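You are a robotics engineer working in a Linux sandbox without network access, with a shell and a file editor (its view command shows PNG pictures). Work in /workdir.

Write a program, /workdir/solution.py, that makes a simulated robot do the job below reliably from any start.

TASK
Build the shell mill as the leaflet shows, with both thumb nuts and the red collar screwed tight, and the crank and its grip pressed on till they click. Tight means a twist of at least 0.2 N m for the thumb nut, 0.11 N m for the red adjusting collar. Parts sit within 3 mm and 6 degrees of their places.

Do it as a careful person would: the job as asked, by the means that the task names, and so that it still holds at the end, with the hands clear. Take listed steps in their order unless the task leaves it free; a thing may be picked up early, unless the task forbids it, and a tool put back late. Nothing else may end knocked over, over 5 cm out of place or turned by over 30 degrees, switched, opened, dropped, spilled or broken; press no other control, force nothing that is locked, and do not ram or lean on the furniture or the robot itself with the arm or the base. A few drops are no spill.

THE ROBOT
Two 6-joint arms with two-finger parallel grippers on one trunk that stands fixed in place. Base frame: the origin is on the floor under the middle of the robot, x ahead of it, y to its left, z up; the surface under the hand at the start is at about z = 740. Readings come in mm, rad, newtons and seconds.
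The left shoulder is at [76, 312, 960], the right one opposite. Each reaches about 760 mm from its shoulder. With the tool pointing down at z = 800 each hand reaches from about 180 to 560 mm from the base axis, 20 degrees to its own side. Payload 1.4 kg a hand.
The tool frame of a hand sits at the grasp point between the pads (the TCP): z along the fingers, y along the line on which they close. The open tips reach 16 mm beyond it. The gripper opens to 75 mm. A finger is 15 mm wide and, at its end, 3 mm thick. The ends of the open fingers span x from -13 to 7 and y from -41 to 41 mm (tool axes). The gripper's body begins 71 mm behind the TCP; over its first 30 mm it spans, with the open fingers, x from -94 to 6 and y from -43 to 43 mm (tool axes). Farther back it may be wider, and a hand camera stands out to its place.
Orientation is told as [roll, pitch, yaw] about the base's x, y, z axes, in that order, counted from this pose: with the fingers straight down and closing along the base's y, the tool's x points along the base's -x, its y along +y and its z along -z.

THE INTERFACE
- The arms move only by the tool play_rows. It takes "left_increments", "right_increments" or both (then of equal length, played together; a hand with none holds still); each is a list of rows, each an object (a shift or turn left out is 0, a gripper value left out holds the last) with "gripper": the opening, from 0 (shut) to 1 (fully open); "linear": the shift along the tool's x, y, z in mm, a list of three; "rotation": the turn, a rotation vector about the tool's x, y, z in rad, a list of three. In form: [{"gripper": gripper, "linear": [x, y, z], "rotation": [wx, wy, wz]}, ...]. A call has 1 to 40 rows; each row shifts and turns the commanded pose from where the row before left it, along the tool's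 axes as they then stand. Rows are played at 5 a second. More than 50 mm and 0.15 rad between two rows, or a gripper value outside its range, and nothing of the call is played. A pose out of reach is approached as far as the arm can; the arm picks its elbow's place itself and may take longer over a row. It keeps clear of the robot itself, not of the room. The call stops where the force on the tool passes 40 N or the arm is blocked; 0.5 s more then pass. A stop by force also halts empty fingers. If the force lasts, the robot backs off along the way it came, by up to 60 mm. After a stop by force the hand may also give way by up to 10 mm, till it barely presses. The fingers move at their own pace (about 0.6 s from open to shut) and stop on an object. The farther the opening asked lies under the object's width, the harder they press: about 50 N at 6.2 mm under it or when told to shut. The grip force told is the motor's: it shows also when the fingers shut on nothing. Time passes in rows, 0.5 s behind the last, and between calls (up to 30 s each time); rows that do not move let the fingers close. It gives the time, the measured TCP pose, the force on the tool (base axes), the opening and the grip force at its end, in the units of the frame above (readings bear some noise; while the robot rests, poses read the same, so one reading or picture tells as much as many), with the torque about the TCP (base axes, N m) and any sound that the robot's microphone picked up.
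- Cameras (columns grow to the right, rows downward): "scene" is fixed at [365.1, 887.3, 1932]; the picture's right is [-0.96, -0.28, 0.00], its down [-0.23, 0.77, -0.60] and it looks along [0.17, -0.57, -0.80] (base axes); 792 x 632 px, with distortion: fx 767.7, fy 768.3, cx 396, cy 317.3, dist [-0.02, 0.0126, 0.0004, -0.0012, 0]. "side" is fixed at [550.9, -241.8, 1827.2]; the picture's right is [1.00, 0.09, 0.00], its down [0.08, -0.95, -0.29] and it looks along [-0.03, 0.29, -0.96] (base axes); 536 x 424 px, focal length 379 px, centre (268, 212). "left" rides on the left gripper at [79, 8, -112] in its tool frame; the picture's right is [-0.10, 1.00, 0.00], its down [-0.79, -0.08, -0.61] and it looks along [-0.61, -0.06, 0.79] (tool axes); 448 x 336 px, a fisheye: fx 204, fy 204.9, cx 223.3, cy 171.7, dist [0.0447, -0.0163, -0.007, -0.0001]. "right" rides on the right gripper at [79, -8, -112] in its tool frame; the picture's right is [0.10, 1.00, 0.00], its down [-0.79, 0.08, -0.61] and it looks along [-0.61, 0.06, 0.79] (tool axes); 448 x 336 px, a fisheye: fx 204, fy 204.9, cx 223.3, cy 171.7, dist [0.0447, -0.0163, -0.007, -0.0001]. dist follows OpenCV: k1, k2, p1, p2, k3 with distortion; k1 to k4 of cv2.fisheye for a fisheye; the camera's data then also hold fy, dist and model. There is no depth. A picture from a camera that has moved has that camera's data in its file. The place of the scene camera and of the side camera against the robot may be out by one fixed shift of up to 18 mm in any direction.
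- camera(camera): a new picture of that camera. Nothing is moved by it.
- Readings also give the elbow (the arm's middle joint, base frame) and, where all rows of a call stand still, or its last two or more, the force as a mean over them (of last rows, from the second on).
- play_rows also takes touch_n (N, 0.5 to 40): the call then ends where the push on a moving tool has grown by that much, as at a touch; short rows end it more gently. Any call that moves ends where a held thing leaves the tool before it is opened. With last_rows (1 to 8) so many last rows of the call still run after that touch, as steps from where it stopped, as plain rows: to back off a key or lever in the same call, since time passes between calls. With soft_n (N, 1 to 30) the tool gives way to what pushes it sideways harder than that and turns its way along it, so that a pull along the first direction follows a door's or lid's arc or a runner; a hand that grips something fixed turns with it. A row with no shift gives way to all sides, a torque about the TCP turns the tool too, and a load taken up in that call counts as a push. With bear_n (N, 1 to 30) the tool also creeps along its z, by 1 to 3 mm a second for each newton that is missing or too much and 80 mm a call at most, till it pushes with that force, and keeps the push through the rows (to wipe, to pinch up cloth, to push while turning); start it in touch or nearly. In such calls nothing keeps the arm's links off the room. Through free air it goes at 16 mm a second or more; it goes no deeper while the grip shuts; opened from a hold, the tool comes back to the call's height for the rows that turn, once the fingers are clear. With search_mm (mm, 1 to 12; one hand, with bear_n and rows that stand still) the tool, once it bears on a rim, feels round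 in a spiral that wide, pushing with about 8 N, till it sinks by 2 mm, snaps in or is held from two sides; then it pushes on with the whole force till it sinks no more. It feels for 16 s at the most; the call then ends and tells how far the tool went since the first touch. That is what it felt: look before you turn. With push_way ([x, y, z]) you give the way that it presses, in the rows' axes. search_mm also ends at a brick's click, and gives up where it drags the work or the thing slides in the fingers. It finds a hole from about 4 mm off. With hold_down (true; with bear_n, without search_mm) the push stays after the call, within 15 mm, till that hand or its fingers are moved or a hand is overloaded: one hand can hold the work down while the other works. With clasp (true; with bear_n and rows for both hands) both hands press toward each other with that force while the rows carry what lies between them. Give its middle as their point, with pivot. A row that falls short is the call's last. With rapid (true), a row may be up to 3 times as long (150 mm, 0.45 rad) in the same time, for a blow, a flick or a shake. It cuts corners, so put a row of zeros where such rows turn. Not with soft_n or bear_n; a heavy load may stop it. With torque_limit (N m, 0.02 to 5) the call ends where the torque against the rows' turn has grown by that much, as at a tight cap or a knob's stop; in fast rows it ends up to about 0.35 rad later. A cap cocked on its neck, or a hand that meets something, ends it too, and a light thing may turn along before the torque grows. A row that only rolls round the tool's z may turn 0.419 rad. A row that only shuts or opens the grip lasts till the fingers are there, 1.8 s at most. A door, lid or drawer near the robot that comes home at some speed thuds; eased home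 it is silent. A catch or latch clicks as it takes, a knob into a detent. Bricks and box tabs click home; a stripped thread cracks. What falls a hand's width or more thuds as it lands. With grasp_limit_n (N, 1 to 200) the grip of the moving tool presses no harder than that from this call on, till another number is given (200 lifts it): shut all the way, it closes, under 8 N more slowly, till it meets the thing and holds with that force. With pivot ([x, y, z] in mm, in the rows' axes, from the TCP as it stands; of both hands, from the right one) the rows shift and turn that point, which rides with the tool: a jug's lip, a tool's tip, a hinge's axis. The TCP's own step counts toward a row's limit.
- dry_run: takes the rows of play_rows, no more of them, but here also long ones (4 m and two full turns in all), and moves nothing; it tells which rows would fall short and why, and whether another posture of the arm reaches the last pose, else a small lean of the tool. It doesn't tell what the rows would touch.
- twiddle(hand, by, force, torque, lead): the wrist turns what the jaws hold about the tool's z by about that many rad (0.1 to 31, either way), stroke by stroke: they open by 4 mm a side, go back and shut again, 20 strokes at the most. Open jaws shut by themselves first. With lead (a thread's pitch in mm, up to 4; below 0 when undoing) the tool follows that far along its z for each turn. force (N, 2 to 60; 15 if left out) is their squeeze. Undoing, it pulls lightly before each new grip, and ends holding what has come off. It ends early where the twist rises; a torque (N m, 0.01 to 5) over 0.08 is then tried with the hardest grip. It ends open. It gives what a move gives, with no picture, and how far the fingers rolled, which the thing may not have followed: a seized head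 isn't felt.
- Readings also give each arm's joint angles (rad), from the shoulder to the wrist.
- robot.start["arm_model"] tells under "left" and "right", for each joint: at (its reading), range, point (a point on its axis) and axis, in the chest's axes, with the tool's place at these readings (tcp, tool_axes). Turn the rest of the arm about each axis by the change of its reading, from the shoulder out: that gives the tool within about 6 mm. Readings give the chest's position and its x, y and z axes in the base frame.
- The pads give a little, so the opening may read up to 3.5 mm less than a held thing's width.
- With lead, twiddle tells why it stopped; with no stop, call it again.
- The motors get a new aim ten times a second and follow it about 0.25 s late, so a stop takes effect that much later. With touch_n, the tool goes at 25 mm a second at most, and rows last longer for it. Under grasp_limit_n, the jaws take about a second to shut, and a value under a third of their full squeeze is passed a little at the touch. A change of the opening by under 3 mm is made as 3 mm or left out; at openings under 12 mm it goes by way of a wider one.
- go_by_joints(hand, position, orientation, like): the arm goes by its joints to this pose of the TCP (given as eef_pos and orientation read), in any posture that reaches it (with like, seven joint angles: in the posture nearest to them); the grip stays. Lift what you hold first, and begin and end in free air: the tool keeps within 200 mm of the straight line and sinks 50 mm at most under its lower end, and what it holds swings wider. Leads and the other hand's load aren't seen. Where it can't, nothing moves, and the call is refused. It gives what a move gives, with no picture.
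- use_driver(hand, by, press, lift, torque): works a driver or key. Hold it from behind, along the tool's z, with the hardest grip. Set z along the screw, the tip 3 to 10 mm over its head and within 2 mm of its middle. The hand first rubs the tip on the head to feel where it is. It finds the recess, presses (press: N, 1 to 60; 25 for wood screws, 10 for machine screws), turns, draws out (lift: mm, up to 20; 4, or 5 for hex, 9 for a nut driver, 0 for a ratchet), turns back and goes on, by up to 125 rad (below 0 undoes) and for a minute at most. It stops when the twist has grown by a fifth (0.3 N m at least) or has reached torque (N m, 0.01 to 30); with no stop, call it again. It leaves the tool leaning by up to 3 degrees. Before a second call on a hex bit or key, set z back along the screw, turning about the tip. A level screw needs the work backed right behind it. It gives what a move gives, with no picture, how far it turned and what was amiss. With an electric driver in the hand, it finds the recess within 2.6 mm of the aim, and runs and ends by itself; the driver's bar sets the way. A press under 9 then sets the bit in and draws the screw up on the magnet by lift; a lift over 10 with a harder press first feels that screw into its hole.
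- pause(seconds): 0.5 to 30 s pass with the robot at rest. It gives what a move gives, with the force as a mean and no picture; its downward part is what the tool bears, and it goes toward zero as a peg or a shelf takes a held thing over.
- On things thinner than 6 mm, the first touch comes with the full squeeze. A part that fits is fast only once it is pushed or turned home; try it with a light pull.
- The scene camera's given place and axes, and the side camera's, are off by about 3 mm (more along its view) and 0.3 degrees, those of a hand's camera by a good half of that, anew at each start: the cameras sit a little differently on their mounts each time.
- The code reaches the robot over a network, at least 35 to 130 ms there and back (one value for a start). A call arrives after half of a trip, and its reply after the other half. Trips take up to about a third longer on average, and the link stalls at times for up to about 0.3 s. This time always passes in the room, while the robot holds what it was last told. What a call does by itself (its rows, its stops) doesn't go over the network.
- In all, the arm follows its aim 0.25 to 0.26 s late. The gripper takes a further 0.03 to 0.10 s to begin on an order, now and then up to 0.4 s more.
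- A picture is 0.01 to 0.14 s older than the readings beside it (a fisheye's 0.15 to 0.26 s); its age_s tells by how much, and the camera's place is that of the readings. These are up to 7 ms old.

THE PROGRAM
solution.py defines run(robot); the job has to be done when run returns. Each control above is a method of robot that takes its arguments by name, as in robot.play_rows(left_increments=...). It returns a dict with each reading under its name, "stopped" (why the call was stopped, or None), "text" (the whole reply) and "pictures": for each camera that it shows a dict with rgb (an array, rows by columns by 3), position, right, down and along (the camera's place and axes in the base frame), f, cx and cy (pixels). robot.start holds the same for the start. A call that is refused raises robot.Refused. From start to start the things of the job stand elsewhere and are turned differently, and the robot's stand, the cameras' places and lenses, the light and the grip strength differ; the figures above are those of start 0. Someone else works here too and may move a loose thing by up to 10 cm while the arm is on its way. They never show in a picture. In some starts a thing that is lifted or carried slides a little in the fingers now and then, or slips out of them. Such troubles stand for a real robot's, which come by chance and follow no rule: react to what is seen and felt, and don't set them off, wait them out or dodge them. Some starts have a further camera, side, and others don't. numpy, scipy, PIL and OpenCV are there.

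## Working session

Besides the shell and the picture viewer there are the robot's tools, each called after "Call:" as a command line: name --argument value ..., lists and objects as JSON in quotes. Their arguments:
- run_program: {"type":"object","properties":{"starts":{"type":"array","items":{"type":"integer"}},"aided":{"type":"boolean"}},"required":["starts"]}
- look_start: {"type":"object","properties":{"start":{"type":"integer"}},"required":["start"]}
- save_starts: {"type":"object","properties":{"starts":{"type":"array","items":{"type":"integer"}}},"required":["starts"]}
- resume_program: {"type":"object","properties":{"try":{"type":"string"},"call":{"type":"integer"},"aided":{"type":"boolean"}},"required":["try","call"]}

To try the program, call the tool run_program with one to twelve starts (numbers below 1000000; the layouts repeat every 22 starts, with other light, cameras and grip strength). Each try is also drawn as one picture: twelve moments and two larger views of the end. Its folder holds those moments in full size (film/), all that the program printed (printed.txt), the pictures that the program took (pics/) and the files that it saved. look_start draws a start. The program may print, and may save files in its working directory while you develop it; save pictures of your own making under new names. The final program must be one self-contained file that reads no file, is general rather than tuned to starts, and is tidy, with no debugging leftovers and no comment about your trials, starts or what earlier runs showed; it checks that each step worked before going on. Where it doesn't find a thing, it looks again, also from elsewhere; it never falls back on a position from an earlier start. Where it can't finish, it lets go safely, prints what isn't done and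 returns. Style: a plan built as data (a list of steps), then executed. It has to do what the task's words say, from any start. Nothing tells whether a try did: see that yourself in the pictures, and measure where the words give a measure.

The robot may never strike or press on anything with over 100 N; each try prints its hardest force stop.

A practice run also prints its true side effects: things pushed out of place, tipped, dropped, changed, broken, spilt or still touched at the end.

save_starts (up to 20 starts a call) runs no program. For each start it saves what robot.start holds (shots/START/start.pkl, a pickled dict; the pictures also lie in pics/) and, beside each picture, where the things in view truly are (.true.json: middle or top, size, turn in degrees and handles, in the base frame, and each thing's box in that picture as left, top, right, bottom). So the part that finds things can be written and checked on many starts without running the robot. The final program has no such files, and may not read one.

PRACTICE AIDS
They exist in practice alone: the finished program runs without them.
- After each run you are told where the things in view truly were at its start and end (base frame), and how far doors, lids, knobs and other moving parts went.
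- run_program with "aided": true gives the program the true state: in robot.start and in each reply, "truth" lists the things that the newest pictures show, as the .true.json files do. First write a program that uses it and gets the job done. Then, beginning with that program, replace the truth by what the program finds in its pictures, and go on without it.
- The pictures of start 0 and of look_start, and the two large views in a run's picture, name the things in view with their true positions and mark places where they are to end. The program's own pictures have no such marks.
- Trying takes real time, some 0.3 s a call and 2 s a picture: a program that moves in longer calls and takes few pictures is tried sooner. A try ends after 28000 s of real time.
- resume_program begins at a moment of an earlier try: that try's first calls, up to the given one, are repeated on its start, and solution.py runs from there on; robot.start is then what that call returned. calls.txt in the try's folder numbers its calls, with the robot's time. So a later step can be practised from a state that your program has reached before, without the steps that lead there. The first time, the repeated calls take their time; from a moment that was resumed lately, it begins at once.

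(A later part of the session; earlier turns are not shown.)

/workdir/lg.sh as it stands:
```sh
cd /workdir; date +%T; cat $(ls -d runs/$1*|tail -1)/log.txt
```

```bash
cd /workdir && ./lg.sh | cut -c1-200 | grep -v "piece 0\.[01][0-9]* 25.5"
```

```text
04:33:13
[529] CHECKPOINT 12 t 781.9 cpu 0
[529]   stroke left 40.0 24.270422048691767 -64.27042204869176
[532]   hover 0.64
[534]   hover 0.64
[535]   grasp miss [ 0.18  0.17 -1.44]
[537]   height 0 8.02 [1.89 1.33 0.58] 789.8
[544]   height 3 7.28 [ 0.73  0.14 -0.8 ] 809.2
[551]   height 6 6.44 [ 1.09  0.05 -0.92] 829.2
[558]   height 9 5.62 [ 1.25 -0.38 -1.54] 849.1
[565]   height 12 4.61 [ 1.28 -0.06 -0.49] 869.3
[572]   height 15 3.71 [-0.06 -0.74 -1.96] 889.0
[579]   height 18 2.65 [ 0.16 -0.25 -1.4 ] 909.1
[584]   height 20 1.97 [-0.55 -0.57 -2.52] 922.3
[587]   height 21 1.68 [ 0.64 -0.04 -1.81] 929.2
[590]   height 22 1.46 [ 1.16 -0.77 -1.59] 936.2
[593]   height 23 1.0 [-0.1  -0.7  -0.73] 943.0
[596]   height 24 0.76 [ 0.67 -0.87 -1.8 ] 950.0
[598]   seated [  0.26  58.01 170.79] [-0.23 -0.31 -0.  ] 0.56
[598] CHECKPOINT 13 t 952.0 cpu 2
[598]   stroke right 50.0 79.27042204869177 -19.270422048691767
[602]   hover 0.61
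[604]   hover 0.49
[605]   grasp miss [0.91 0.44 1.29]
[606]   grasp miss [-0.94 -0.32  0.15]
[608]   height 0 8.03 [-0.96  1.05 -1.96] 966.5
[609]    piece 0.12 27.6 [ 0.57 -0.52 -1.45]
[611]    piece 0.13 26.9 [ 1.09 -0.52 -1.23]
[615]   height 3 6.96 [ 0.14  1.03 -1.1 ] 990.4
[618]    piece 0.21 25.5 [ 0.47 -0.37 -1.08]
[622]   height 6 6.04 [-0.36  0.61 -1.55] 1014.4
[629]   height 9 5.02 [-0.06 -0.37 -0.83] 1038.4
[636]   height 12 4.07 [ 0.86  0.33 -1.67] 1061.8
[639]    piece 0.2 25.5 [ 1.59 -0.78 -1.76]
[643]   height 15 3.1 [ 0.44 -0.73 -0.74] 1085.0
[650]   height 18 2.25 [ 0.78 -0.26 -0.41] 1108.7
[655]   height 19 1.96 [ 0.68 -0.18 -0.86] 1118.8
[660]   height 20 1.57 [ 0.16  0.24 -1.25] 1127.9
[665]   height 21 1.28 [ 1.21  0.19 -1.2 ] 1137.7
[670]   height 22 0.97 [1.81 0.04 0.37] 1147.2
[675]   height 23 0.59 [ 0.73  0.52 -0.12] 1156.8
[677]    piece 0.2 25.5 [ 1.72  0.28 -1.18]
[678]    piece 0.2 26.6 [ 0.39 -0.38 -1.2 ]
[680]    tighten 0.23 -0.85 [ 0.58 -1.45 -0.55] 26.2
[681]    tighten 0.26 -0.43 [ 0.52 -1.58 -0.54] 26.2
[682]    tighten 0.25 -0.14 [ 0.45 -1.52 -0.65] 26.2
[683]    tighten 0.27 -0.27 [ 0.4  -1.62 -0.63] 26.2
[684]    tighten 0.24 -0.18 [ 0.49 -1.63 -0.53] 26.2
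[685]    tighten 0.26 -0.15 [ 0.53 -1.7  -0.52] 26.2
[686]    tighten 0.25 -0.05 [ 0.51 -1.65 -0.52] 26.2
[687]    tighten 0.33 -0.16 [ 0.52 -1.69 -0.53] 26.2
[688]    tighten 0.21 -0.17 [ 0.56 -1.85 -0.52] 26.2
[689]    tighten 0.25 -0.2 [ 0.59 -1.87 -0.51] 26.2
[690]    tighten 0.25 -0.11 [ 0.62 -1.97 -0.62] 26.2
[691]    tighten 0.23 -0.08 [ 0.49 -1.85 -0.59] 26.2
[692]    tighten 0.23 -0.07 [ 0.58 -1.84 -0.49] 26.2
[693]    tighten 0.2 -0.12 [ 0.59 -1.88 -0.38] 26.2
[694]    tighten 0.23 -0.15 [ 0.61 -2.06 -0.61] 26.2
[695]    tighten 0.26 -0.01 [ 0.6  -2.05 -0.6 ] 25.9
[696]    tighten 0.23 -0.15 [ 0.63 -2.12 -0.6 ] 25.9
[697]    tighten 0.24 -0.11 [ 0.62 -2.1  -0.61] 25.9
[698]    tighten 0.23 -0.07 [ 0.63 -2.13 -0.6 ] 25.9
[699]    tighten 0.25 -0.08 [ 0.5  -1.98 -0.57] 25.9
[700]    tighten 0.25 -0.21 [ 0.43 -2.14 -0.59] 25.9
[701]    tighten 0.28 0.04 [ 0.4  -2.06 -0.58] 25.9
[702]    tighten 0.24 -0.14 [ 0.42 -2.12 -0.59] 25.9
[703]    tighten 0.27 -0.16 [ 0.44 -2.18 -0.59] 25.9
[704]    tighten 0.23 -0.02 [ 0.43 -2.15 -0.59] 25.9
[705]    tighten 0.22 -0.08 [ 0.37 -2.08 -0.58] 25.9
[706]    tighten 0.23 -0.03 [ 0.35 -2.08 -0.56] 25.9
[707]    tighten 0.22 -0.26 [ 0.43 -2.23 -0.57] 25.9
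[708]    tighten 0.28 -0.02 [ 0.42 -2.2  -0.57] 25.9
[709]    tighten 0.21 -0.01 [ 0.43 -2.15 -0.47] 25.9
[710]    tighten 0.2 -0.06 [ 0.45 -2.2  -0.47] 25.9
[711]    tighten 0.2 -0.02 [ 0.44 -2.17 -0.47] 25.9
[712]    tighten 0.16 -0.2 [ 0.5  -2.32 -0.47] 25.9
[715]   height 24 -0.26 [ 2.29  0.55 -0.82] 1198.8
[716]    piece 0.14 27.3 [0.23 0.62 0.5 ]
[717]    piece 0.2 26.9 [-0.28 -0.13 -1.32]
[718]    piece 0.17 25.9 [ 0.1  -0.55 -0.98]
[720]    tighten 0.19 -0.71 [-0.01 -1.08  0.04] 25.2
[721]    tighten 0.26 -0.36 [ 0.17 -1.53 -0.22] 25.2
[722]    tighten 0.27 -0.0 [ 0.2  -1.45 -0.32] 25.2
[723]    tighten 0.25 -0.23 [ 0.18 -1.77 -0.61] 25.2
[724]    tighten 0.28 -0.07 [ 0.33 -1.83 -0.53] 25.2
[725]    tighten 0.29 0.03 [ 0.29 -1.76 -0.52] 25.2
[726]    tighten 0.22 -0.12 [ 0.34 -1.86 -0.53] 25.2
[727]    tighten 0.27 -0.21 [ 0.25 -1.89 -0.5 ] 25.2
[728]    tighten 0.26 -0.03 [ 0.26 -1.9  -0.5 ] 24.8
[729]    tighten 0.24 -0.12 [ 0.31 -2.   -0.5 ] 24.8
[730]    tighten 0.22 0.04 [ 0.27 -1.92 -0.5 ] 24.8
[731]    tighten 0.22 -0.12 [ 0.31 -2.01 -0.5 ] 24.8
[732]    tighten 0.24 -0.03 [ 0.36 -2.01 -0.5 ] 24.8
[733]    tighten 0.22 -0.12 [ 0.4  -2.12 -0.5 ] 24.8
[734]    tighten 0.24 -0.02 [ 0.39 -2.08 -0.5 ] 24.8
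[735]    tighten 0.26 0.03 [ 0.37 -2.03 -0.49] 24.8
[736]    tighten 0.24 -0.0 [ 0.37 -2.04 -0.49] 24.8
[737]    tighten 0.22 -0.12 [ 0.41 -2.12 -0.5 ] 24.8
[738]    tighten 0.23 0.09 [ 0.37 -2.04 -0.49] 24.8
[739]    tighten 0.23 -0.17 [ 0.45 -2.2  -0.5 ] 24.8
[740]    tighten 0.22 -0.04 [ 0.25 -2.1  -0.56] 24.8
[741]    tighten 0.22 -0.07 [ 0.27 -2.13 -0.57] 24.8
[742]    tighten 0.22 -0.02 [ 0.25 -2.1  -0.57] 24.8
[743]    tighten 0.26 -0.12 [ 0.29 -2.18 -0.58] 24.8
[744]    tighten 0.22 -0.07 [ 0.3  -2.2  -0.58] 24.8
[745]    tighten 0.23 0.04 [ 0.24 -2.18 -0.48] 24.8
[746]    tighten 0.24 -0.03 [ 0.35 -2.19 -0.48] 24.8
[747]    tighten 0.23 -0.18 [ 0.41 -2.32 -0.49] 24.8
[748]    tighten 0.26 -0.02 [ 0.39 -2.29 -0.49] 25.2
[749]    tighten 0.19 0.05 [ 0.37 -2.23 -0.48] 25.2
[750]    tighten 0.23 -0.07 [ 0.38 -2.26 -0.49] 25.2
[751]    tighten 0.23 -0.02 [ 0.33 -2.25 -0.45] 25.2
[752]    tighten 0.24 -0.15 [ 0.29 -2.36 -0.56] 25.2
[753]    tighten 0.18 -0.06 [ 0.31 -2.39 -0.56] 25.2
[754]    tighten 0.26 -0.02 [ 0.3  -2.36 -0.56] 25.2
[755]    tighten 0.27 -0.12 [ 0.34 -2.45 -0.57] 25.2
[756]    tighten 0.28 -0.02 [ 0.32 -2.42 -0.57] 25.2
[757]    tighten 0.25 -0.07 [ 0.34 -2.45 -0.57] 25.2
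[758]    tighten 0.25 -0.1 [ 0.36 -2.64 -0.57] 25.2
[759]    tighten 0.19 -0.13 [ 0.41 -2.76 -0.56] 25.2
[760]    tighten 0.26 -0.14 [ 0.37 -2.72 -0.55] 25.2
[761]    tighten 0.29 0.08 [ 0.38 -2.68 -0.56] 25.2
[762]    tighten 0.25 -0.13 [ 0.4  -2.59 -0.56] 25.2
[763]    tighten 0.26 -0.07 [ 0.35 -2.69 -0.56] 25.2
[764]    tighten 0.25 -0.02 [ 0.34 -2.66 -0.56] 25.2
[765]    tighten 0.23 -0.01 [ 0.35 -2.61 -0.46] 25.2
[766]    tighten 0.26 -0.05 [ 0.24 -2.49 -0.53] 25.2
[767]    tighten 0.25 -0.1 [ 0.3  -2.57 -0.56] 25.2
[768]    tighten 0.25 -0.08 [ 0.3  -2.58 -0.57] 25.2
[769]    tighten 0.24 -0.12 [ 0.28 -2.58 -0.55] 25.2
[770]    tighten 0.26 -0.02 [ 0.27 -2.55 -0.55] 25.2
[771]    tighten 0.21 -0.23 [ 0.29 -2.93 -0.54] 25.2
[772]    tighten 0.29 -0.09 [ 0.4  -2.87 -0.55] 25.2
[773]    tighten 0.22 -0.08 [ 0.24 -2.89 -0.63] 25.2
[774]    tighten 0.19 -0.08 [ 0.33 -3.03 -0.64] 25.2
[777]   height 25 -0.01 [ 0.87  0.02 -1.21] 1264.2
[778]    piece 0.14 27.3 [-0.49 -0.72 -0.14]
[779]    piece 0.19 26.6 [-0.8  -0.67 -1.01]
[781]    tighten 0.32 -0.81 [-0.49 -2.18 -0.67] 26.2
[782]    tighten 0.31 -0.69 [-0.06 -3.   -0.86] 26.2
[783]    tighten 0.33 -0.58 [ 0.31 -3.62 -0.85] 26.2
[784]    tighten 0.34 -0.65 [ 0.68 -4.4  -0.84] 25.9
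[785]    tighten 0.36 -0.49 [ 0.95 -4.74 -0.84] 25.9
[786]    tighten 0.34 -0.16 [ 0.96 -4.75 -0.83] 25.9
[787]    tighten 0.35 -0.45 [ 0.89 -4.8  -0.73] 25.9
[788]    tighten 0.3 -0.08 [ 0.84 -4.73 -0.72] 25.9
[789]    tighten 0.35 -0.5 [ 0.93 -4.85 -0.93] 25.9
[790]    tighten 0.37 -0.16 [ 0.93 -4.86 -0.93] 25.9
[791]    tighten 0.34 -0.5 [ 0.85 -4.92 -0.82] 25.9
[792]    tighten 0.36 -0.03 [ 0.77 -4.79 -0.81] 25.9
[793]    tighten 0.32 -0.21 [ 0.9  -4.84 -0.72] 25.9
[794]    tighten 0.34 -0.43 [ 0.8  -4.97 -0.82] 25.9
[795]    tighten 0.35 -0.03 [ 0.77 -4.76 -0.82] 25.9
[796]    tighten 0.35 -0.28 [ 0.91 -5.   -0.82] 25.9
[797]    tighten 0.37 -0.13 [ 0.91 -5.02 -0.81] 25.9
[798]    tighten 0.44 -0.22 [ 0.92 -5.13 -0.51] 25.9
[799]    tighten 0.31 -0.35 [ 0.86 -5.06 -0.62] 25.9
[800]    tighten 0.35 -0.14 [ 0.87 -5.08 -0.71] 25.9
[801]    tighten 0.37 -0.49 [ 0.87 -5.14 -0.89] 25.9
[802]    tighten 0.33 -0.02 [ 0.82 -5.06 -0.89] 25.9
[803]    tighten 0.53 -0.13 [ 0.78 -5.06 -0.99] 25.9
[804]    tighten 0.33 -0.2 [ 0.89 -5.18 -0.89] 25.9
[805]    tighten 0.33 -0.02 [ 0.84 -5.09 -0.88] 25.9
[806]    tighten 0.31 -0.3 [ 0.89 -5.11 -0.86] 25.9
[807]    tighten 0.37 -0.14 [ 0.81 -5.12 -0.77] 25.9
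[808]    tighten 0.34 -0.13 [ 0.79 -5.13 -0.86] 25.9
[809]    tighten 0.31 -0.14 [ 0.8  -5.15 -0.76] 25.9
[810]    tighten 0.31 -0.08 [ 0.8  -5.15 -0.75] 25.9
[811]    tighten 0.35 -0.14 [ 0.81 -5.17 -0.85] 25.9
[812]    tighten 0.33 -0.25 [ 0.81 -5.21 -0.83] 25.9
[813]    tighten 0.35 -0.13 [ 0.72 -5.21 -0.73] 25.9
[814]    tighten 0.31 -0.07 [ 0.72 -5.22 -0.73] 25.9
[815]    tighten 0.4 -0.14 [ 0.73 -5.24 -1.03] 25.9
[816]    tighten 0.45 -0.08 [ 0.68 -5.17 -0.82] 25.9
[817]    tighten 0.31 -0.24 [ 0.83 -5.37 -0.82] 25.9
[818]    tighten 0.38 -0.07 [ 0.85 -5.37 -0.82] 25.9
[819]    tighten 0.37 -0.37 [ 0.75 -5.42 -0.9 ] 25.9
[820]    tighten 0.37 -0.14 [ 0.76 -5.43 -0.9 ] 25.9
[821]    tighten 0.32 -0.11 [ 0.76 -5.44 -0.9 ] 25.9
[822]    tighten 0.39 -0.36 [ 0.78 -5.38 -0.79] 25.9
[823]    tighten 0.35 0.04 [ 0.7  -5.24 -0.68] 25.9
[824]    tighten 0.35 -0.11 [ 0.73 -5.41 -0.69] 25.9
[825]    tighten 0.35 -0.02 [ 0.69 -5.33 -0.69] 25.9
[826]    tighten 0.34 -0.13 [ 0.79 -5.5  -0.68] 25.9
[827]    tighten 0.36 -0.13 [ 0.79 -5.51 -0.68] 25.9
[828]    tighten 0.31 -0.11 [ 0.8  -5.53 -0.68] 25.9
[829]    tighten 0.34 -0.44 [ 0.8  -5.48 -0.74] 25.9
[830]    tighten 0.31 -0.08 [ 0.8  -5.48 -0.64] 25.9
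[831]    tighten 0.3 -0.12 [ 0.81 -5.4  -0.74] 25.9
[832]    tighten 0.33 -0.13 [ 0.77 -5.39 -0.92] 25.9
[833]    tighten 0.36 -0.12 [ 0.8  -5.44 -0.72] 25.9
[834]    tighten 0.3 -0.15 [ 0.67 -5.27 -0.69] 25.9
[835]    tighten 0.48 -0.15 [ 0.71 -5.5  -0.88] 25.9
[836]    tighten 0.33 -0.04 [ 0.65 -5.46 -0.68] 25.9
[837]    tighten 0.27 -0.07 [ 0.76 -5.62 -0.68] 25.9
[838]    tighten 0.31 0.1 [ 0.63 -5.42 -0.67] 25.9
[839]    tighten 0.52 -0.24 [ 0.86 -5.56 -0.67] 25.9
[840]    tighten 0.35 0.04 [ 0.85 -5.37 -0.57] 25.9
[843]   height 26 0.13 [ 2.29  1.17 -0.69] 1331.6
[844]    piece 0.23 26.2 [0.24 0.11 0.34]
[846]    tighten 0.4 -0.52 [ 0.45 -0.93 -0.55] 25.9
[847]    tighten 0.41 -0.48 [ 0.79 -1.46 -0.64] 25.9
[848]    tighten 0.41 -0.16 [ 0.82 -1.5  -0.64] 25.9
[849]    tighten 0.43 -0.6 [ 1.21 -2.21 -0.64] 25.9
[850]    tighten 0.43 -0.8 [ 1.87 -3.22 -0.65] 25.9
[851]    tighten 0.43 -0.58 [ 2.23 -3.81 -0.65] 25.9
[852]    tighten 0.46 -0.27 [ 2.25 -3.93 -0.55] 25.9
[853]    tighten 0.43 -0.23 [ 2.27 -3.84 -0.45] 25.9
[854]    tighten 0.48 -0.27 [ 2.38 -3.97 -0.54] 25.9
[855]    tighten 0.41 -0.2 [ 2.39 -4.08 -0.54] 25.9
[856]    tighten 0.45 -0.33 [ 2.42 -4.   -0.46] 25.9
[857]    tighten 0.39 -0.14 [ 2.44 -4.01 -0.46] 25.9
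[858]    tighten 0.46 -0.16 [ 2.39 -4.07 -0.64] 25.9
[859]    tighten 0.43 -0.25 [ 2.47 -4.14 -0.66] 25.9
[860]    tighten 0.47 -0.17 [ 2.47 -4.06 -0.55] 25.9
[861]    tighten 0.45 -0.2 [ 2.49 -4.17 -0.65] 25.9
[862]    tighten 0.47 -0.27 [ 2.51 -4.19 -0.66] 25.9
[863]    tighten 0.41 -0.09 [ 2.51 -4.2  -0.65] 25.9
[864]    tighten 0.4 -0.14 [ 2.52 -4.21 -0.65] 25.9
[865]    tighten 0.45 -0.3 [ 2.55 -4.23 -0.57] 25.9
[866]    tighten 0.43 -0.04 [ 2.43 -4.03 -0.57] 25.9
[867]    tighten 0.39 -0.24 [ 2.56 -4.25 -0.56] 25.9
[868]    tighten 0.44 -0.1 [ 2.49 -4.15 -0.65] 25.9
[869]    tighten 0.43 -0.14 [ 2.57 -4.27 -0.56] 25.9
[870]    tighten 0.43 -0.14 [ 2.59 -4.28 -0.56] 25.9
[871]    tighten 0.44 -0.24 [ 2.6  -4.31 -0.55] 25.9
[872]    tighten 0.47 -0.08 [ 2.59 -4.28 -0.55] 25.9
[873]    tighten 0.38 -0.15 [ 2.61 -4.32 -0.45] 25.9
[874]    tighten 0.47 -0.2 [ 2.63 -4.33 -0.46] 25.9
[875]    tighten 0.43 -0.26 [ 2.65 -4.35 -0.47] 25.9
[876]    tighten 0.46 -0.16 [ 2.66 -4.37 -0.46] 25.9
[877]    tighten 0.41 -0.14 [ 2.66 -4.46 -0.56] 25.9
[878]    tighten 0.41 -0.09 [ 2.65 -4.46 -0.55] 25.9
[879]    tighten 0.48 -0.25 [ 2.68 -4.51 -0.54] 25.9
[880]    tighten 0.4 -0.14 [ 2.7  -4.51 -0.55] 25.5
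[881]    tighten 0.41 -0.06 [ 2.71 -4.52 -0.55] 25.5
[882]    tighten 0.44 -0.2 [ 2.61 -4.54 -0.55] 25.5
[883]    tighten 0.44 -0.14 [ 2.72 -4.55 -0.55] 25.5
[884]    tighten 0.4 -0.19 [ 2.74 -4.57 -0.55] 25.5
[885]    tighten 0.47 -0.2 [ 2.64 -4.59 -0.44] 25.5
[886]    tighten 0.41 -0.08 [ 2.63 -4.56 -0.54] 25.5
[887]    tighten 0.43 -0.02 [ 2.64 -4.41 -0.54] 25.5
[888]    tighten 0.48 -0.22 [ 2.66 -4.6  -0.44] 25.5
[889]    tighten 0.46 -0.27 [ 2.69 -4.63 -0.46] 25.5
[892]   seated [  0.45 -58.44 170.75] [ 0.21  0.03 -0.  ] 0.55
[892] CHECKPOINT 14 t 1381.0 cpu 6
[892]   stroke left 45.0 19.270422048691767 -69.27042204869177
[896]   hover 0.55
[898]   hover 0.54
[899]   grasp miss [ 0.28  0.25 -0.47]
[901]   height 0 0.63 [-0.48 -0.31 -3.01] 1393.6
[902]    piece 0.16 26.6 [ 1.89 -0.62 -1.86]
[903]    piece 0.19 27.3 [-1.3  -0.07 -1.61]
[905]    tighten 0.35 -1.07 [-2.41 -1.57 -1.49] 26.9
[906]    tighten 0.38 -0.64 [-2.91 -2.23 -1.4 ] 26.9
[907]    tighten 0.32 -0.38 [-2.92 -2.46 -1.35] 26.9
[908]    tighten 0.4 -0.33 [-3.08 -2.83 -1.46] 26.9
[909]    tighten 0.37 -0.21 [-3.12 -2.86 -1.49] 26.9
[910]    tighten 0.37 -0.3 [-3.19 -2.98 -1.53] 26.9
[911]    tighten 0.38 -0.19 [-3.24 -2.98 -1.47] 26.9
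[912]    tighten 0.34 -0.1 [-3.18 -3.   -1.37] 26.9
[913]    tighten 0.33 -0.23 [-3.23 -2.99 -1.44] 26.9
[914]    tighten 0.39 -0.21 [-3.21 -3.01 -1.37] 26.9
[915]    tighten 0.34 -0.23 [-3.26 -3.   -1.45] 26.9
[916]    tighten 0.34 -0.13 [-3.28 -3.01 -1.47] 26.9
[917]    tighten 0.33 -0.14 [-3.24 -3.02 -1.39] 26.9
[918]    tighten 0.51 -0.11 [-3.24 -2.92 -1.62] 26.9
[919]    tighten 0.35 -0.19 [-3.26 -3.12 -1.42] 26.9
[920]    tighten 0.36 -0.18 [-3.27 -3.13 -1.43] 26.9
[921]    tighten 0.36 -0.23 [-3.39 -3.13 -1.45] 26.9
[922]    tighten 0.36 -0.08 [-3.37 -3.07 -1.44] 26.9
[923]    tighten 0.34 -0.13 [-3.4  -3.14 -1.41] 26.9
[924]    tighten 0.37 -0.17 [-3.34 -3.13 -1.47] 26.9
[925]    tighten 0.32 -0.14 [-3.35 -3.11 -1.48] 26.9
[926]    tighten 0.45 -0.12 [-3.42 -3.15 -1.42] 26.9
[927]    tighten 0.35 -0.17 [-3.37 -3.14 -1.48] 26.9
[928]    tighten 0.33 -0.23 [-3.49 -3.14 -1.5 ] 26.9
[929]    tighten 0.34 -0.13 [-3.51 -3.14 -1.53] 26.9
[930]    tighten 0.34 -0.12 [-3.47 -3.15 -1.47] 26.9
[931]    tighten 0.34 -0.23 [-3.53 -3.14 -1.54] 26.9
[932]    tighten 0.33 -0.08 [-3.51 -3.08 -1.53] 26.9
[933]    tighten 0.31 -0.13 [-3.5  -3.26 -1.48] 26.9
[934]    tighten 0.33 -0.06 [-3.51 -3.26 -1.5 ] 26.9
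[935]    tighten 0.37 -0.23 [-3.57 -3.25 -1.57] 26.9
[936]    tighten 0.3 -0.1 [-3.52 -3.27 -1.47] 26.9
[937]    tighten 0.33 -0.11 [-3.55 -3.27 -1.51] 26.9
[938]    tighten 0.32 -0.11 [-3.57 -3.26 -1.55] 26.9
[939]    tighten 0.34 -0.14 [-3.54 -3.27 -1.49] 26.9
[940]    tighten 0.31 -0.19 [-3.59 -3.37 -1.44] 26.9
[941]    tighten 0.32 -0.11 [-3.62 -3.37 -1.48] 26.9
[942]    tighten 0.37 -0.22 [-3.64 -3.26 -1.62] 26.9
[943]    tighten 0.35 -0.03 [-3.61 -3.18 -1.58] 26.9
[944]    tighten 0.35 -0.12 [-3.61 -3.27 -1.44] 26.9
[945]    tighten 0.32 -0.17 [-3.65 -3.26 -1.5 ] 26.9
[946]    tighten 0.35 -0.11 [-3.68 -3.26 -1.54] 26.9
[947]    tighten 0.5 -0.14 [-3.63 -3.27 -1.57] 26.9
[948]    tighten 0.31 -0.06 [-3.66 -3.2  -1.52] 26.9
[949]    tighten 0.32 -0.07 [-3.67 -3.27 -1.5 ] 26.9
[950]    tighten 0.32 -0.23 [-3.68 -3.38 -1.72] 26.9
[951]    tighten 0.37 -0.15 [-3.65 -3.29 -1.46] 26.9
[952]    tighten 0.34 -0.17 [-3.7  -3.28 -1.52] 26.9
[953]    tighten 0.37 -0.11 [-3.73 -3.27 -1.56] 26.9
[954]    tighten 0.32 -0.09 [-3.67 -3.29 -1.46] 26.9
[955]    tighten 0.36 -0.11 [-3.71 -3.29 -1.5 ] 26.9
[956]    tighten 0.38 -0.27 [-3.79 -3.37 -1.62] 26.9
[957]    tighten 0.32 -0.08 [-3.77 -3.38 -1.58] 26.9
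[958]    tighten 0.32 -0.02 [-3.73 -3.39 -1.52] 26.9
[959]    tighten 0.32 -0.11 [-3.79 -3.38 -1.61] 26.9
[960]    tighten 0.28 -0.24 [-3.79 -3.38 -1.6 ] 26.9
[961]    tighten 0.31 -0.06 [-3.81 -3.38 -1.62] 26.9
[962]    tighten 0.37 -0.24 [-3.81 -3.38 -1.62] 26.9
[963]    tighten 0.32 -0.03 [-3.78 -3.31 -1.58] 26.9
[964]    tighten 0.35 -0.17 [-3.85 -3.38 -1.65] 26.9
[967]   height 1 0.5 [ 0.92  0.57 -1.48] 1459.8
[968]    piece 0.18 27.3 [ 0.22 -0.9  -0.56]
[969]    piece 0.22 26.9 [-0.36 -1.36 -0.39]
[971]    tighten 0.35 -0.84 [-1.28 -2.69 -0.35] 26.2
[972]    tighten 0.36 -0.4 [-1.52 -2.96 -0.32] 26.2
[973]    tighten 0.38 -0.27 [-1.7  -3.14 -0.23] 26.2
[974]    tighten 0.4 -0.21 [-1.73 -3.16 -0.35] 26.2
[975]    tighten 0.39 -0.29 [-1.77 -3.36 -0.3 ] 26.2
[976]    tighten 0.4 -0.26 [-1.95 -3.48 -0.35] 26.2
[977]    tighten 0.4 -0.59 [-2.19 -4.01 -0.39] 26.2
[978]    tighten 0.36 -0.21 [-2.21 -4.25 -0.24] 26.2
[979]    tighten 0.39 -0.33 [-2.32 -4.38 -0.3 ] 26.2
[980]    tighten 0.42 -0.22 [-2.33 -4.54 -0.24] 26.2
[981]    tighten 0.38 -0.5 [-2.47 -4.63 -0.32] 26.2
[982]    tighten 0.41 -0.17 [-2.4  -4.73 -0.36] 26.2
[983]    tighten 0.36 -0.27 [-2.48 -4.75 -0.21] 26.2
[984]    tighten 0.4 -0.44 [-2.41 -4.76 -0.22] 26.2
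[985]    tighten 0.41 -0.14 [-2.42 -4.73 -0.23] 26.2
[986]    tighten 0.39 -0.23 [-2.47 -4.76 -0.39] 26.2
[987]    tighten 0.37 -0.1 [-2.5  -4.79 -0.28] 26.2
[988]    tighten 0.37 -0.13 [-2.6  -4.67 -0.33] 26.2
[989]    tighten 0.36 -0.2 [-2.67 -4.77 -0.38] 26.2
[990]    tighten 0.38 -0.18 [-2.56 -4.79 -0.34] 26.2
[991]    tighten 0.37 -0.2 [-2.5  -4.8  -0.37] 26.2
[992]    tighten 0.4 -0.23 [-2.52 -4.8  -0.42] 26.2
[993]    tighten 0.39 -0.39 [-2.48 -4.93 -0.22] 26.2
[994]    tighten 0.4 -0.19 [-2.52 -4.92 -0.27] 26.2
[995]    tighten 0.35 -0.13 [-2.63 -4.93 -0.28] 26.2
[996]    tighten 0.35 -0.19 [-2.64 -4.93 -0.28] 26.2
[997]    tighten 0.34 -0.08 [-2.71 -4.85 -0.26] 26.6
[998]    tighten 0.39 -0.24 [-2.61 -5.03 -0.35] 26.6
[999]    tighten 0.4 -0.09 [-2.7  -4.93 -0.33] 26.6
[1000]    tighten 0.35 -0.14 [-2.76 -4.96 -0.26] 26.6
[1001]    tighten 0.37 -0.19 [-2.8  -4.96 -0.3 ] 26.6
[1002]    tighten 0.38 -0.19 [-2.83 -4.96 -0.35] 26.6
[1003]    tighten 0.38 -0.15 [-2.79 -5.08 -0.26] 26.6
[1004]    tighten 0.32 -0.06 [-2.81 -5.08 -0.28] 26.6
[1005]    tighten 0.4 -0.24 [-2.86 -5.07 -0.35] 26.6
[1006]    tighten 0.36 -0.03 [-2.82 -5.   -0.31] 26.6
[1007]    tighten 0.47 -0.14 [-2.85 -4.99 -0.2 ] 26.6
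[1008]    tighten 0.36 -0.19 [-2.88 -5.09 -0.34] 26.6
[1009]    tighten 0.4 -0.17 [-2.89 -5.09 -0.35] 26.6
[1010]    tighten 0.35 -0.15 [-2.76 -5.1  -0.27] 26.6
[1011]    tighten 0.35 -0.13 [-2.77 -5.01 -0.33] 26.6
[1012]    tighten 0.37 -0.18 [-2.94 -5.1  -0.38] 26.6
[1013]    tighten 0.34 -0.02 [-2.87 -5.12 -0.27] 26.6
[1014]    tighten 0.39 -0.19 [-2.91 -5.12 -0.32] 26.6
[1015]    tighten 0.35 -0.19 [-2.95 -5.22 -0.36] 26.6
[1016]    tighten 0.38 -0.08 [-2.93 -5.16 -0.35] 26.6
[1017]    tighten 0.35 -0.12 [-2.99 -5.22 -0.39] 26.6
[1018]    tighten 0.36 -0.14 [-2.85 -5.23 -0.33] 26.6
[1019]    tighten 0.38 -0.19 [-2.71 -5.01 -0.29] 26.6
[1020]    tighten 0.33 -0.19 [-2.72 -4.92 -0.31] 26.6
[1021]    tighten 0.4 -0.18 [-2.73 -4.92 -0.33] 26.6
[1022]    tighten 0.39 -0.08 [-2.71 -4.86 -0.31] 26.6
[1023]    tighten 0.37 -0.16 [-2.72 -4.93 -0.28] 26.6
[1024]    tighten 0.36 -0.18 [-2.74 -5.04 -0.29] 26.6
[1025]    tighten 0.36 -0.19 [-2.77 -5.04 -0.34] 26.6
[1026]    tighten 0.38 -0.11 [-2.77 -5.04 -0.36] 26.6
[1027]    tighten 0.4 -0.08 [-2.75 -4.99 -0.34] 26.6
[1028]    tighten 0.39 -0.2 [-2.75 -5.06 -0.3 ] 26.6
[1029]    tighten 0.39 -0.13 [-2.78 -5.06 -0.33] 26.6
[1030]    tighten 0.36 -0.14 [-2.88 -5.03 -0.33] 26.6
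[1033]   height 2 0.59 [ 1.    0.62 -2.11] 1526.8
[1034]    piece 0.2 27.3 [-0.51 -1.06 -1.22]
[1035]    piece 0.11 25.9 [-1.27 -1.22 -1.04]
[1037]    tighten 0.42 -0.88 [-2.41 -2.37 -0.91] 24.8
[1038]    tighten 0.54 -0.27 [-2.59 -2.61 -0.58] 24.8
[1039]    tighten 0.41 -0.37 [-2.87 -2.84 -0.84] 24.8
[1040]    tighten 0.4 -0.21 [-2.91 -3.05 -0.78] 24.8
[1041]    tighten 0.47 -0.31 [-3.06 -3.31 -0.87] 24.8
[1042]    tighten 0.48 -0.15 [-2.97 -3.37 -0.83] 24.8
[1045]   seated [ -0.35  57.52 170.69] [-0.32 -0.08 -0.  ] 0.51
[1045] CHECKPOINT 15 t 1541.8 cpu 7
[1045]   stroke left 55.0 24.270422048691767 -74.27042204869176
[1048]   hover 0.68
[1050]   hover 0.53
[1051]   grasp miss [-0.4  -1.07 -2.4 ]
[1052]   grasp miss [-0.01 -0.69 -1.57]
[1055]   height 0 4.69 [-0.34 -0.37 -2.47] 1551.9
[1056]    piece 0.06 37.4 [ 0.38 -1.78 -1.58]
[1058]    piece 0.16 37.1 [ 1.1  -2.82 -0.98]
[1060]    piece 0.06 36.8 [ 0.94 -2.53 -1.5 ]
[1062]   height 3 3.05 [ 1.6   1.   -1.07] 1572.5
[1063]    piece 0.12 36.4 [ 0.73 -3.19 -1.88]
[1065]    piece 0.07 37.4 [ 0.97 -2.18 -1.4 ]
[1067]   height 5 1.83 [ 0.82  0.02 -0.85] 1586.5
[1068]    piece 0.17 37.4 [ 0.19 -0.64 -0.03]
[1069]    piece 0.09 37.4 [ 0.3  -1.93 -0.78]
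[1070]    piece 0.15 37.4 [ 0.85 -2.88 -1.19]
[1072]   height 6 1.38 [ 0.99  0.36 -0.53] 1595.2
[1073]    piece 0.13 36.8 [ 0.66 -0.81  0.18]
[1074]    piece 0.15 36.8 [ 0.9  -2.34 -0.71]
[1075]    piece 0.14 36.8 [ 0.18 -3.75 -1.94]
[1077]   height 7 0.61 [ 1.09  1.41 -0.88] 1603.9
[1078]    piece 0.24 36.8 [ 0.82 -0.86 -0.11]
[1080]    tighten 0.3 -0.61 [ 0.34 -2.4  -0.34] 36.0
[1081]    tighten 0.29 -0.44 [ 0.08 -3.04 -0.33] 36.0
[1082]    tighten 0.32 0.01 [ 0.1  -3.07 -0.24] 36.0
[1083]    tighten 0.28 0.0 [ 0.02 -3.04 -0.24] 36.0
[1084]    tighten 0.31 -0.01 [-0.04 -3.08 -0.34] 36.0
[1085]    tighten 0.32 -0.0 [-0.04 -3.08 -0.34] 36.0
[1086]    tighten 0.32 -0.0 [-0.04 -3.08 -0.34] 36.0
[1087]    tighten 0.32 -0.0 [-0.04 -3.08 -0.34] 36.0
[1088]    tighten 0.28 -0.0 [-0.04 -3.08 -0.34] 36.0
[1089]    tighten 0.36 -0.0 [-0.04 -3.08 -0.34] 36.0
[1090]    tighten 0.32 -0.13 [-0.1  -3.25 -0.32] 36.0
[1091]    tighten 0.31 -0.0 [-0.1  -3.25 -0.32] 36.0
[1092]    tighten 0.33 -0.0 [-0.1  -3.25 -0.32] 36.0
[1093]    tighten 0.29 -0.0 [-0.1  -3.25 -0.32] 36.0
[1094]    tighten 0.32 -0.0 [-0.1  -3.25 -0.32] 36.0
[1095]    tighten 0.34 -0.0 [-0.1  -3.25 -0.32] 36.0
[1096]    tighten 0.36 -0.0 [-0.1  -3.25 -0.32] 36.0
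[1097]    tighten 0.35 -0.0 [-0.1  -3.25 -0.32] 36.0
[1098]    tighten 0.35 -0.0 [-0.1  -3.25 -0.32] 36.0
[1099]    tighten 0.31 -0.0 [-0.1  -3.25 -0.32] 36.0
[1100]    tighten 0.36 -0.0 [-0.1  -3.25 -0.32] 36.0
[1101]    tighten 0.36 -0.0 [-0.1  -3.25 -0.32] 36.0
[1102]    tighten 0.31 -0.0 [-0.1  -3.25 -0.32] 36.0
[1103]    tighten 0.33 -0.0 [-0.1  -3.25 -0.32] 36.0
[1104]    tighten 0.32 0.08 [-0.05 -3.12 -0.37] 36.0
[1105]    tighten 0.3 -0.0 [-0.05 -3.12 -0.37] 36.0
[1106]    tighten 0.31 -0.0 [-0.05 -3.12 -0.37] 36.0
[1107]    tighten 0.34 -0.1 [-0.07 -3.19 -0.34] 36.0
[1108]    tighten 0.35 -0.0 [-0.07 -3.19 -0.34] 36.0
[1109]    tighten 0.35 -0.0 [-0.07 -3.19 -0.34] 36.0
[1110]    tighten 0.31 -0.0 [-0.07 -3.19 -0.34] 36.0
[1111]    tighten 0.36 0.0 [-0.04 -3.22 -0.34] 36.0
[1112]    tighten 0.31 -0.0 [-0.04 -3.22 -0.34] 36.0
[1113]    tighten 0.31 0.0 [-0.05 -3.22 -0.25] 36.0
[1114]    tighten 0.32 -0.0 [-0.07 -3.26 -0.31] 36.0
[1115]    tighten 0.33 -0.0 [-0.07 -3.26 -0.31] 36.0
[1116]    tighten 0.32 -0.0 [-0.07 -3.26 -0.31] 36.0
[1117]    tighten 0.3 -0.0 [-0.07 -3.26 -0.31] 36.0
[1118]    tighten 0.32 -0.0 [-0.07 -3.26 -0.31] 36.0
[1119]    tighten 0.32 -0.0 [-0.07 -3.26 -0.31] 36.0
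[1120]    tighten 0.32 -0.0 [-0.07 -3.26 -0.31] 36.0
[1121]    tighten 0.33 -0.0 [-0.07 -3.26 -0.31] 36.0
[1122]    tighten 0.33 -0.0 [-0.07 -3.26 -0.31] 36.0
[1123]    tighten 0.32 -0.0 [-0.07 -3.26 -0.31] 36.0
[1124]    tighten 0.29 -0.06 [-0.09 -3.33 -0.3 ] 36.0
[1125]    tighten 0.35 -0.25 [-0.18 -3.69 -0.36] 36.0
[1126]    tighten 0.32 -0.07 [-0.28 -3.9  -0.33] 36.0
[1127]    tighten 0.33 -0.13 [-0.34 -4.07 -0.31] 36.0
[1128]    tighten 0.31 -0.27 [-0.45 -4.53 -0.33] 36.0
[1129]    tighten 0.32 -0.0 [-0.56 -4.46 -0.33] 36.0
[1130]    tighten 0.33 -0.0 [-0.56 -4.46 -0.33] 36.0
[1131]    tighten 0.35 0.0 [-0.64 -4.43 -0.32] 36.0
[1132]    tighten 0.33 -0.0 [-0.64 -4.43 -0.32] 36.0
[1133]    tighten 0.35 -0.0 [-0.64 -4.43 -0.32] 36.0
[1134]    tighten 0.33 -0.0 [-0.64 -4.43 -0.32] 36.0
[1135]    tighten 0.34 -0.0 [-0.64 -4.43 -0.32] 36.0
[1136]    tighten 0.33 0.01 [-0.61 -4.46 -0.33] 36.0
[1137]    tighten 0.35 -0.0 [-0.61 -4.46 -0.33] 36.0
[1138]    tighten 0.35 -0.13 [-0.67 -4.62 -0.31] 36.0
[1139]    tighten 0.35 -0.18 [-0.72 -4.75 -0.43] 36.0
[1142]   height 8 0.52 [ 0.66  0.23 -1.87] 1668.9
[1143]    piece 0.17 36.8 [ 1.1  -1.6  -0.31]
[1144]    piece 0.27 36.4 [-0.98 -1.47 -0.75]
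[1146]    tighten 0.55 -0.43 [-1.76 -2.53 -1.02] 36.0
[1147]    tighten 0.58 0.08 [-1.84 -2.39 -0.94] 36.0
[1150]   seated [ -0.35  -0.76 173.13] [-0.52 -0.89 -0.  ] 0.65
[1150] CHECKPOINT 16 t 1679.5 cpu 9
[1154]   confirm crank 0.54
[1154]   route crank cost 4.4 n 1 checked 2
[1154]   move right (0, 0, 13.8) from [-191. -113.   11.] h82 p55 to [  0.   0. 199.] h-0 p55 short 0.0 cpu 0.6
[1157]   hover 0.76
[1159]   hover 0.66
[1160]   grasp miss [ 0.26  0.28 -0.54]
[1161]   gap 21.0 22 50.3
[1163]   track 0.58 slid 0.4 3.4
[1163]   track 0.73 slid 0.6 3.6 WIDE
[1168]   track 0.53 slid 0.4 1.1
[1168]   guide 0.73 [  0.96  -2.29 172.77]
[1171]   track 0.65 slid 0.8 0.9
[1171]   guide 0.64 [  0.95  -2.57 172.89]
[1171]   gate miss [1.88 0.14 2.28] [-0.36 -0.14 -1.2 ]
[1175]   track 0.69 slid 0.2 0.2
[1175]   guide 0.69 [  0.98  -2.76 172.85]
[1175]   gate miss [0.06 0.99 5.78] [-0.06 -0.03 -0.17]
[1176]   sink [1.25 1.09 6.48] [ 0.1  -0.38  0.12]
[1177]   bore [-1.69 -0.47  2.25]
[1178]   sink [0.01 0.38 2.64] [-0.04 -0.07  0.23]
[1179]   sink [ 0.79 -1.17  2.05] [-0.13 -0.12  0.09]
[1179]   lowered [  0.79  -1.17 201.05] short 0.0
[1181]   press 5 [-0.77 -1.05  2.63] [-0.47  0.47 -0.3 ]
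[1182]   track 0.77 slid 0.3 0.3
[1182]   seen [-0.52 -0.54  3.28] [-0.31  0.4  -0.58]
[1183]   press 14 [-0.11  0.39  4.34] [-0.08 -0.11  0.06]
[1184]   track 0.78 slid 0.1 0.2
[1184]   seen [0.68 0.03 3.65] [-0.08 -0.13 -0.15]
[1185]   press 19 [-0.18 -0.31  4.64] [ 0.05  0.08 -0.15]
[1186]   track 0.78 slid 0.1 0.2
[1186]   seen [ 0.29 -0.62  3.94] [ 0.05  0.01 -0.3 ]
[1187]   press 24 [-0.39  0.2   4.09] [-0.06  0.25  0.18]
[1188]   track 0.79 slid 0.1 0.2
[1188]   seen [ 0.43 -0.02  3.51] [-0.1   0.16 -0.14]
[1189] TEXT heard: snap
[1189]   press 29 [-0.58  0.17  3.17] [0.06 0.07 0.34]
[1190]   track 0.77 slid 0.1 0.2
[1190]   seen [-0.23 -0.37  2.7 ] [0.05 0.19 0.06]
[1191] STOPPED stopped in row 9 (right hand): the arm was blocked; the commanded pose is now the measured one
[1191] aims), options.get("rapid")), motors[:-1], **options)
    ~~~~~~~~~^^^^^^^^^^^^^^^^^^^^^^^^^^^^^^^^^^^^^^^^^^^^^^^^^^^^^^^^^^^^^^^^^^^^^^^^^^^^^^^^^^^^^^^^^^^^
  File "solution.py", line 2355, in play
    def play(a,*x,**k): flush(WW[0]);return _play(a,*x,**k)
                                            ~~~~~^^^^^^^^^^
  File "solution.py", line 885, in play
    raise Setback(halt)
<run_path>.Setback: stopped in row 9 (right hand): the arm was blocked; the commanded pose is now the measured one

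[1191] CHECKPOINT fail16 t 1743.1 cpu 10
[1192] TEXT right hand out of reach, approached as far as the arm can: row 1 (row 1: the arm can't take that pose from this posture; short by 0.0 mm and 0.07 rad)
[1192] Traceback (most recent call last):
  File "solution.py", line 2392, in run
    try: getattr(w,s.skill)(s)
         ~~~~~~~~~~~~~~~~~~^^^
  File "solution.py", line 2165, in press
    arm.exert(shifted(seat, UP * (body.pose - seat)[2, 3]) @ inverse(body.local), [*ramp, *ramp[::-1], ramp[0]], force=-force * UP)
    ~~~~~~~~~^^^^^^^^^^^^^^^^^^^^^^^^^^^^^^^^^^^^^^^^^^^^^^^^^^^^^^^^^^^^^^^^^^^^^^^^^^^^^^^^^^^^^^^^^^^^^^^^^^^^^^^^^^^^^^^^^^^^^^
  File "solution.py", line 928, in exert
    self.follow(np.tile(self.joints_at(tool), (len(shares), 1)), np.outer(shares, [*twist, *force]), rapid=True)
    ~~~~~~~~~~~^^^^^^^^^^^^^^^^^^^^^^^^^^^^^^^^^^^^^^^^^^^^^^^^^^^^^^^^^^^^^^^^^^^^^^^^^^^^^^^^^^^^^^^^^^^^^^^^^
  File "solution.py", line 908, in follow
    self.play(self.rows_through(tool_for(self.name, aims), options.get("rapid")), motors[:-1], **options)
    ~~~~~~~~~^^^^^^^^^^^^^^^^^^^^^^^^^^^^^^^^^^^^^^^^^^^^^^^^^^^^^^^^^^^^^^^^^^^^^^^^^^^^^^^^^^^^^^^^^^^^
  File "solution.py", line 2355, in play
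    def play(a,*x,**k): flush(WW[0]);return _play(a,*x,**k)
                                            ~~~~~^^^^^^^^^^
  File "solution.py", line 885, in play
    raise Setback(halt)
<run_path>.Setback: stopped in row 9 (right hand): the arm was blocked; the commanded pose is now the measured one

During handling of the above exception, another exception occurred:

Traceback (most recent call last):
  File "solution.py", line 2397, in run
    if a.held: b=a.held;w.let_go(a,-25*a.tool[:3,2]);b.fitted=True
                        ~~~~~~~~^^^^^^^^^^^^^^^^^^^^
  File "solution.py", line 1930, in let_go
    arm.glide(shifted(arm.tool, way), gap=arm.gap + SPARE_GAP)
    ~~~~~~~~~^^^^^^^^^^^^^^^^^^^^^^^^^^^^^^^^^^^^^^^^^^^^^^^^^
  File "solution.py", line 924, in glide
    self.arrive(self.joints_at(between(self.tool, goal, count)), **options)
    ~~~~~~~~~~~^^^^^^^^^^^^^^^^^^^^^^^^^^^^^^^^^^^^^^^^^^^^^^^^^^^^^^^^^^^^
  File "solution.py", line 918, in arrive
    self.follow(joints, **options)
    ~~~~~~~~~~~^^^^^^^^^^^^^^^^^^^
  File "solution.py", line 908, in follow
    self.play(self.rows_through(tool_for(self.name, aims), options.get("rapid")), motors[:-1], **options)
    ~~~~~~~~~^^^^^^^^^^^^^^^^^^^^^^^^^^^^^^^^^^^^^^^^^^^^^^^^^^^^^^^^^^^^^^^^^^^^^^^^^^^^^^^^^^^^^^^^^^^^
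  File "solution.py", line 2355, in play
    def play(a,*x,**k): flush(WW[0]);return _play(a,*x,**k)
                                            ~~~~~^^^^^^^^^^
  File "solution.py", line 885, in play
    raise Setback(halt)
<run_path>.Setback: right hand out of reach, approached as far as the arm can: row 1 (row 1: the arm can't take that pose from this posture; short by 0.0 mm and 0.07 rad)

[1192] CHECKPOINT end t 1744.5 cpu 10
```

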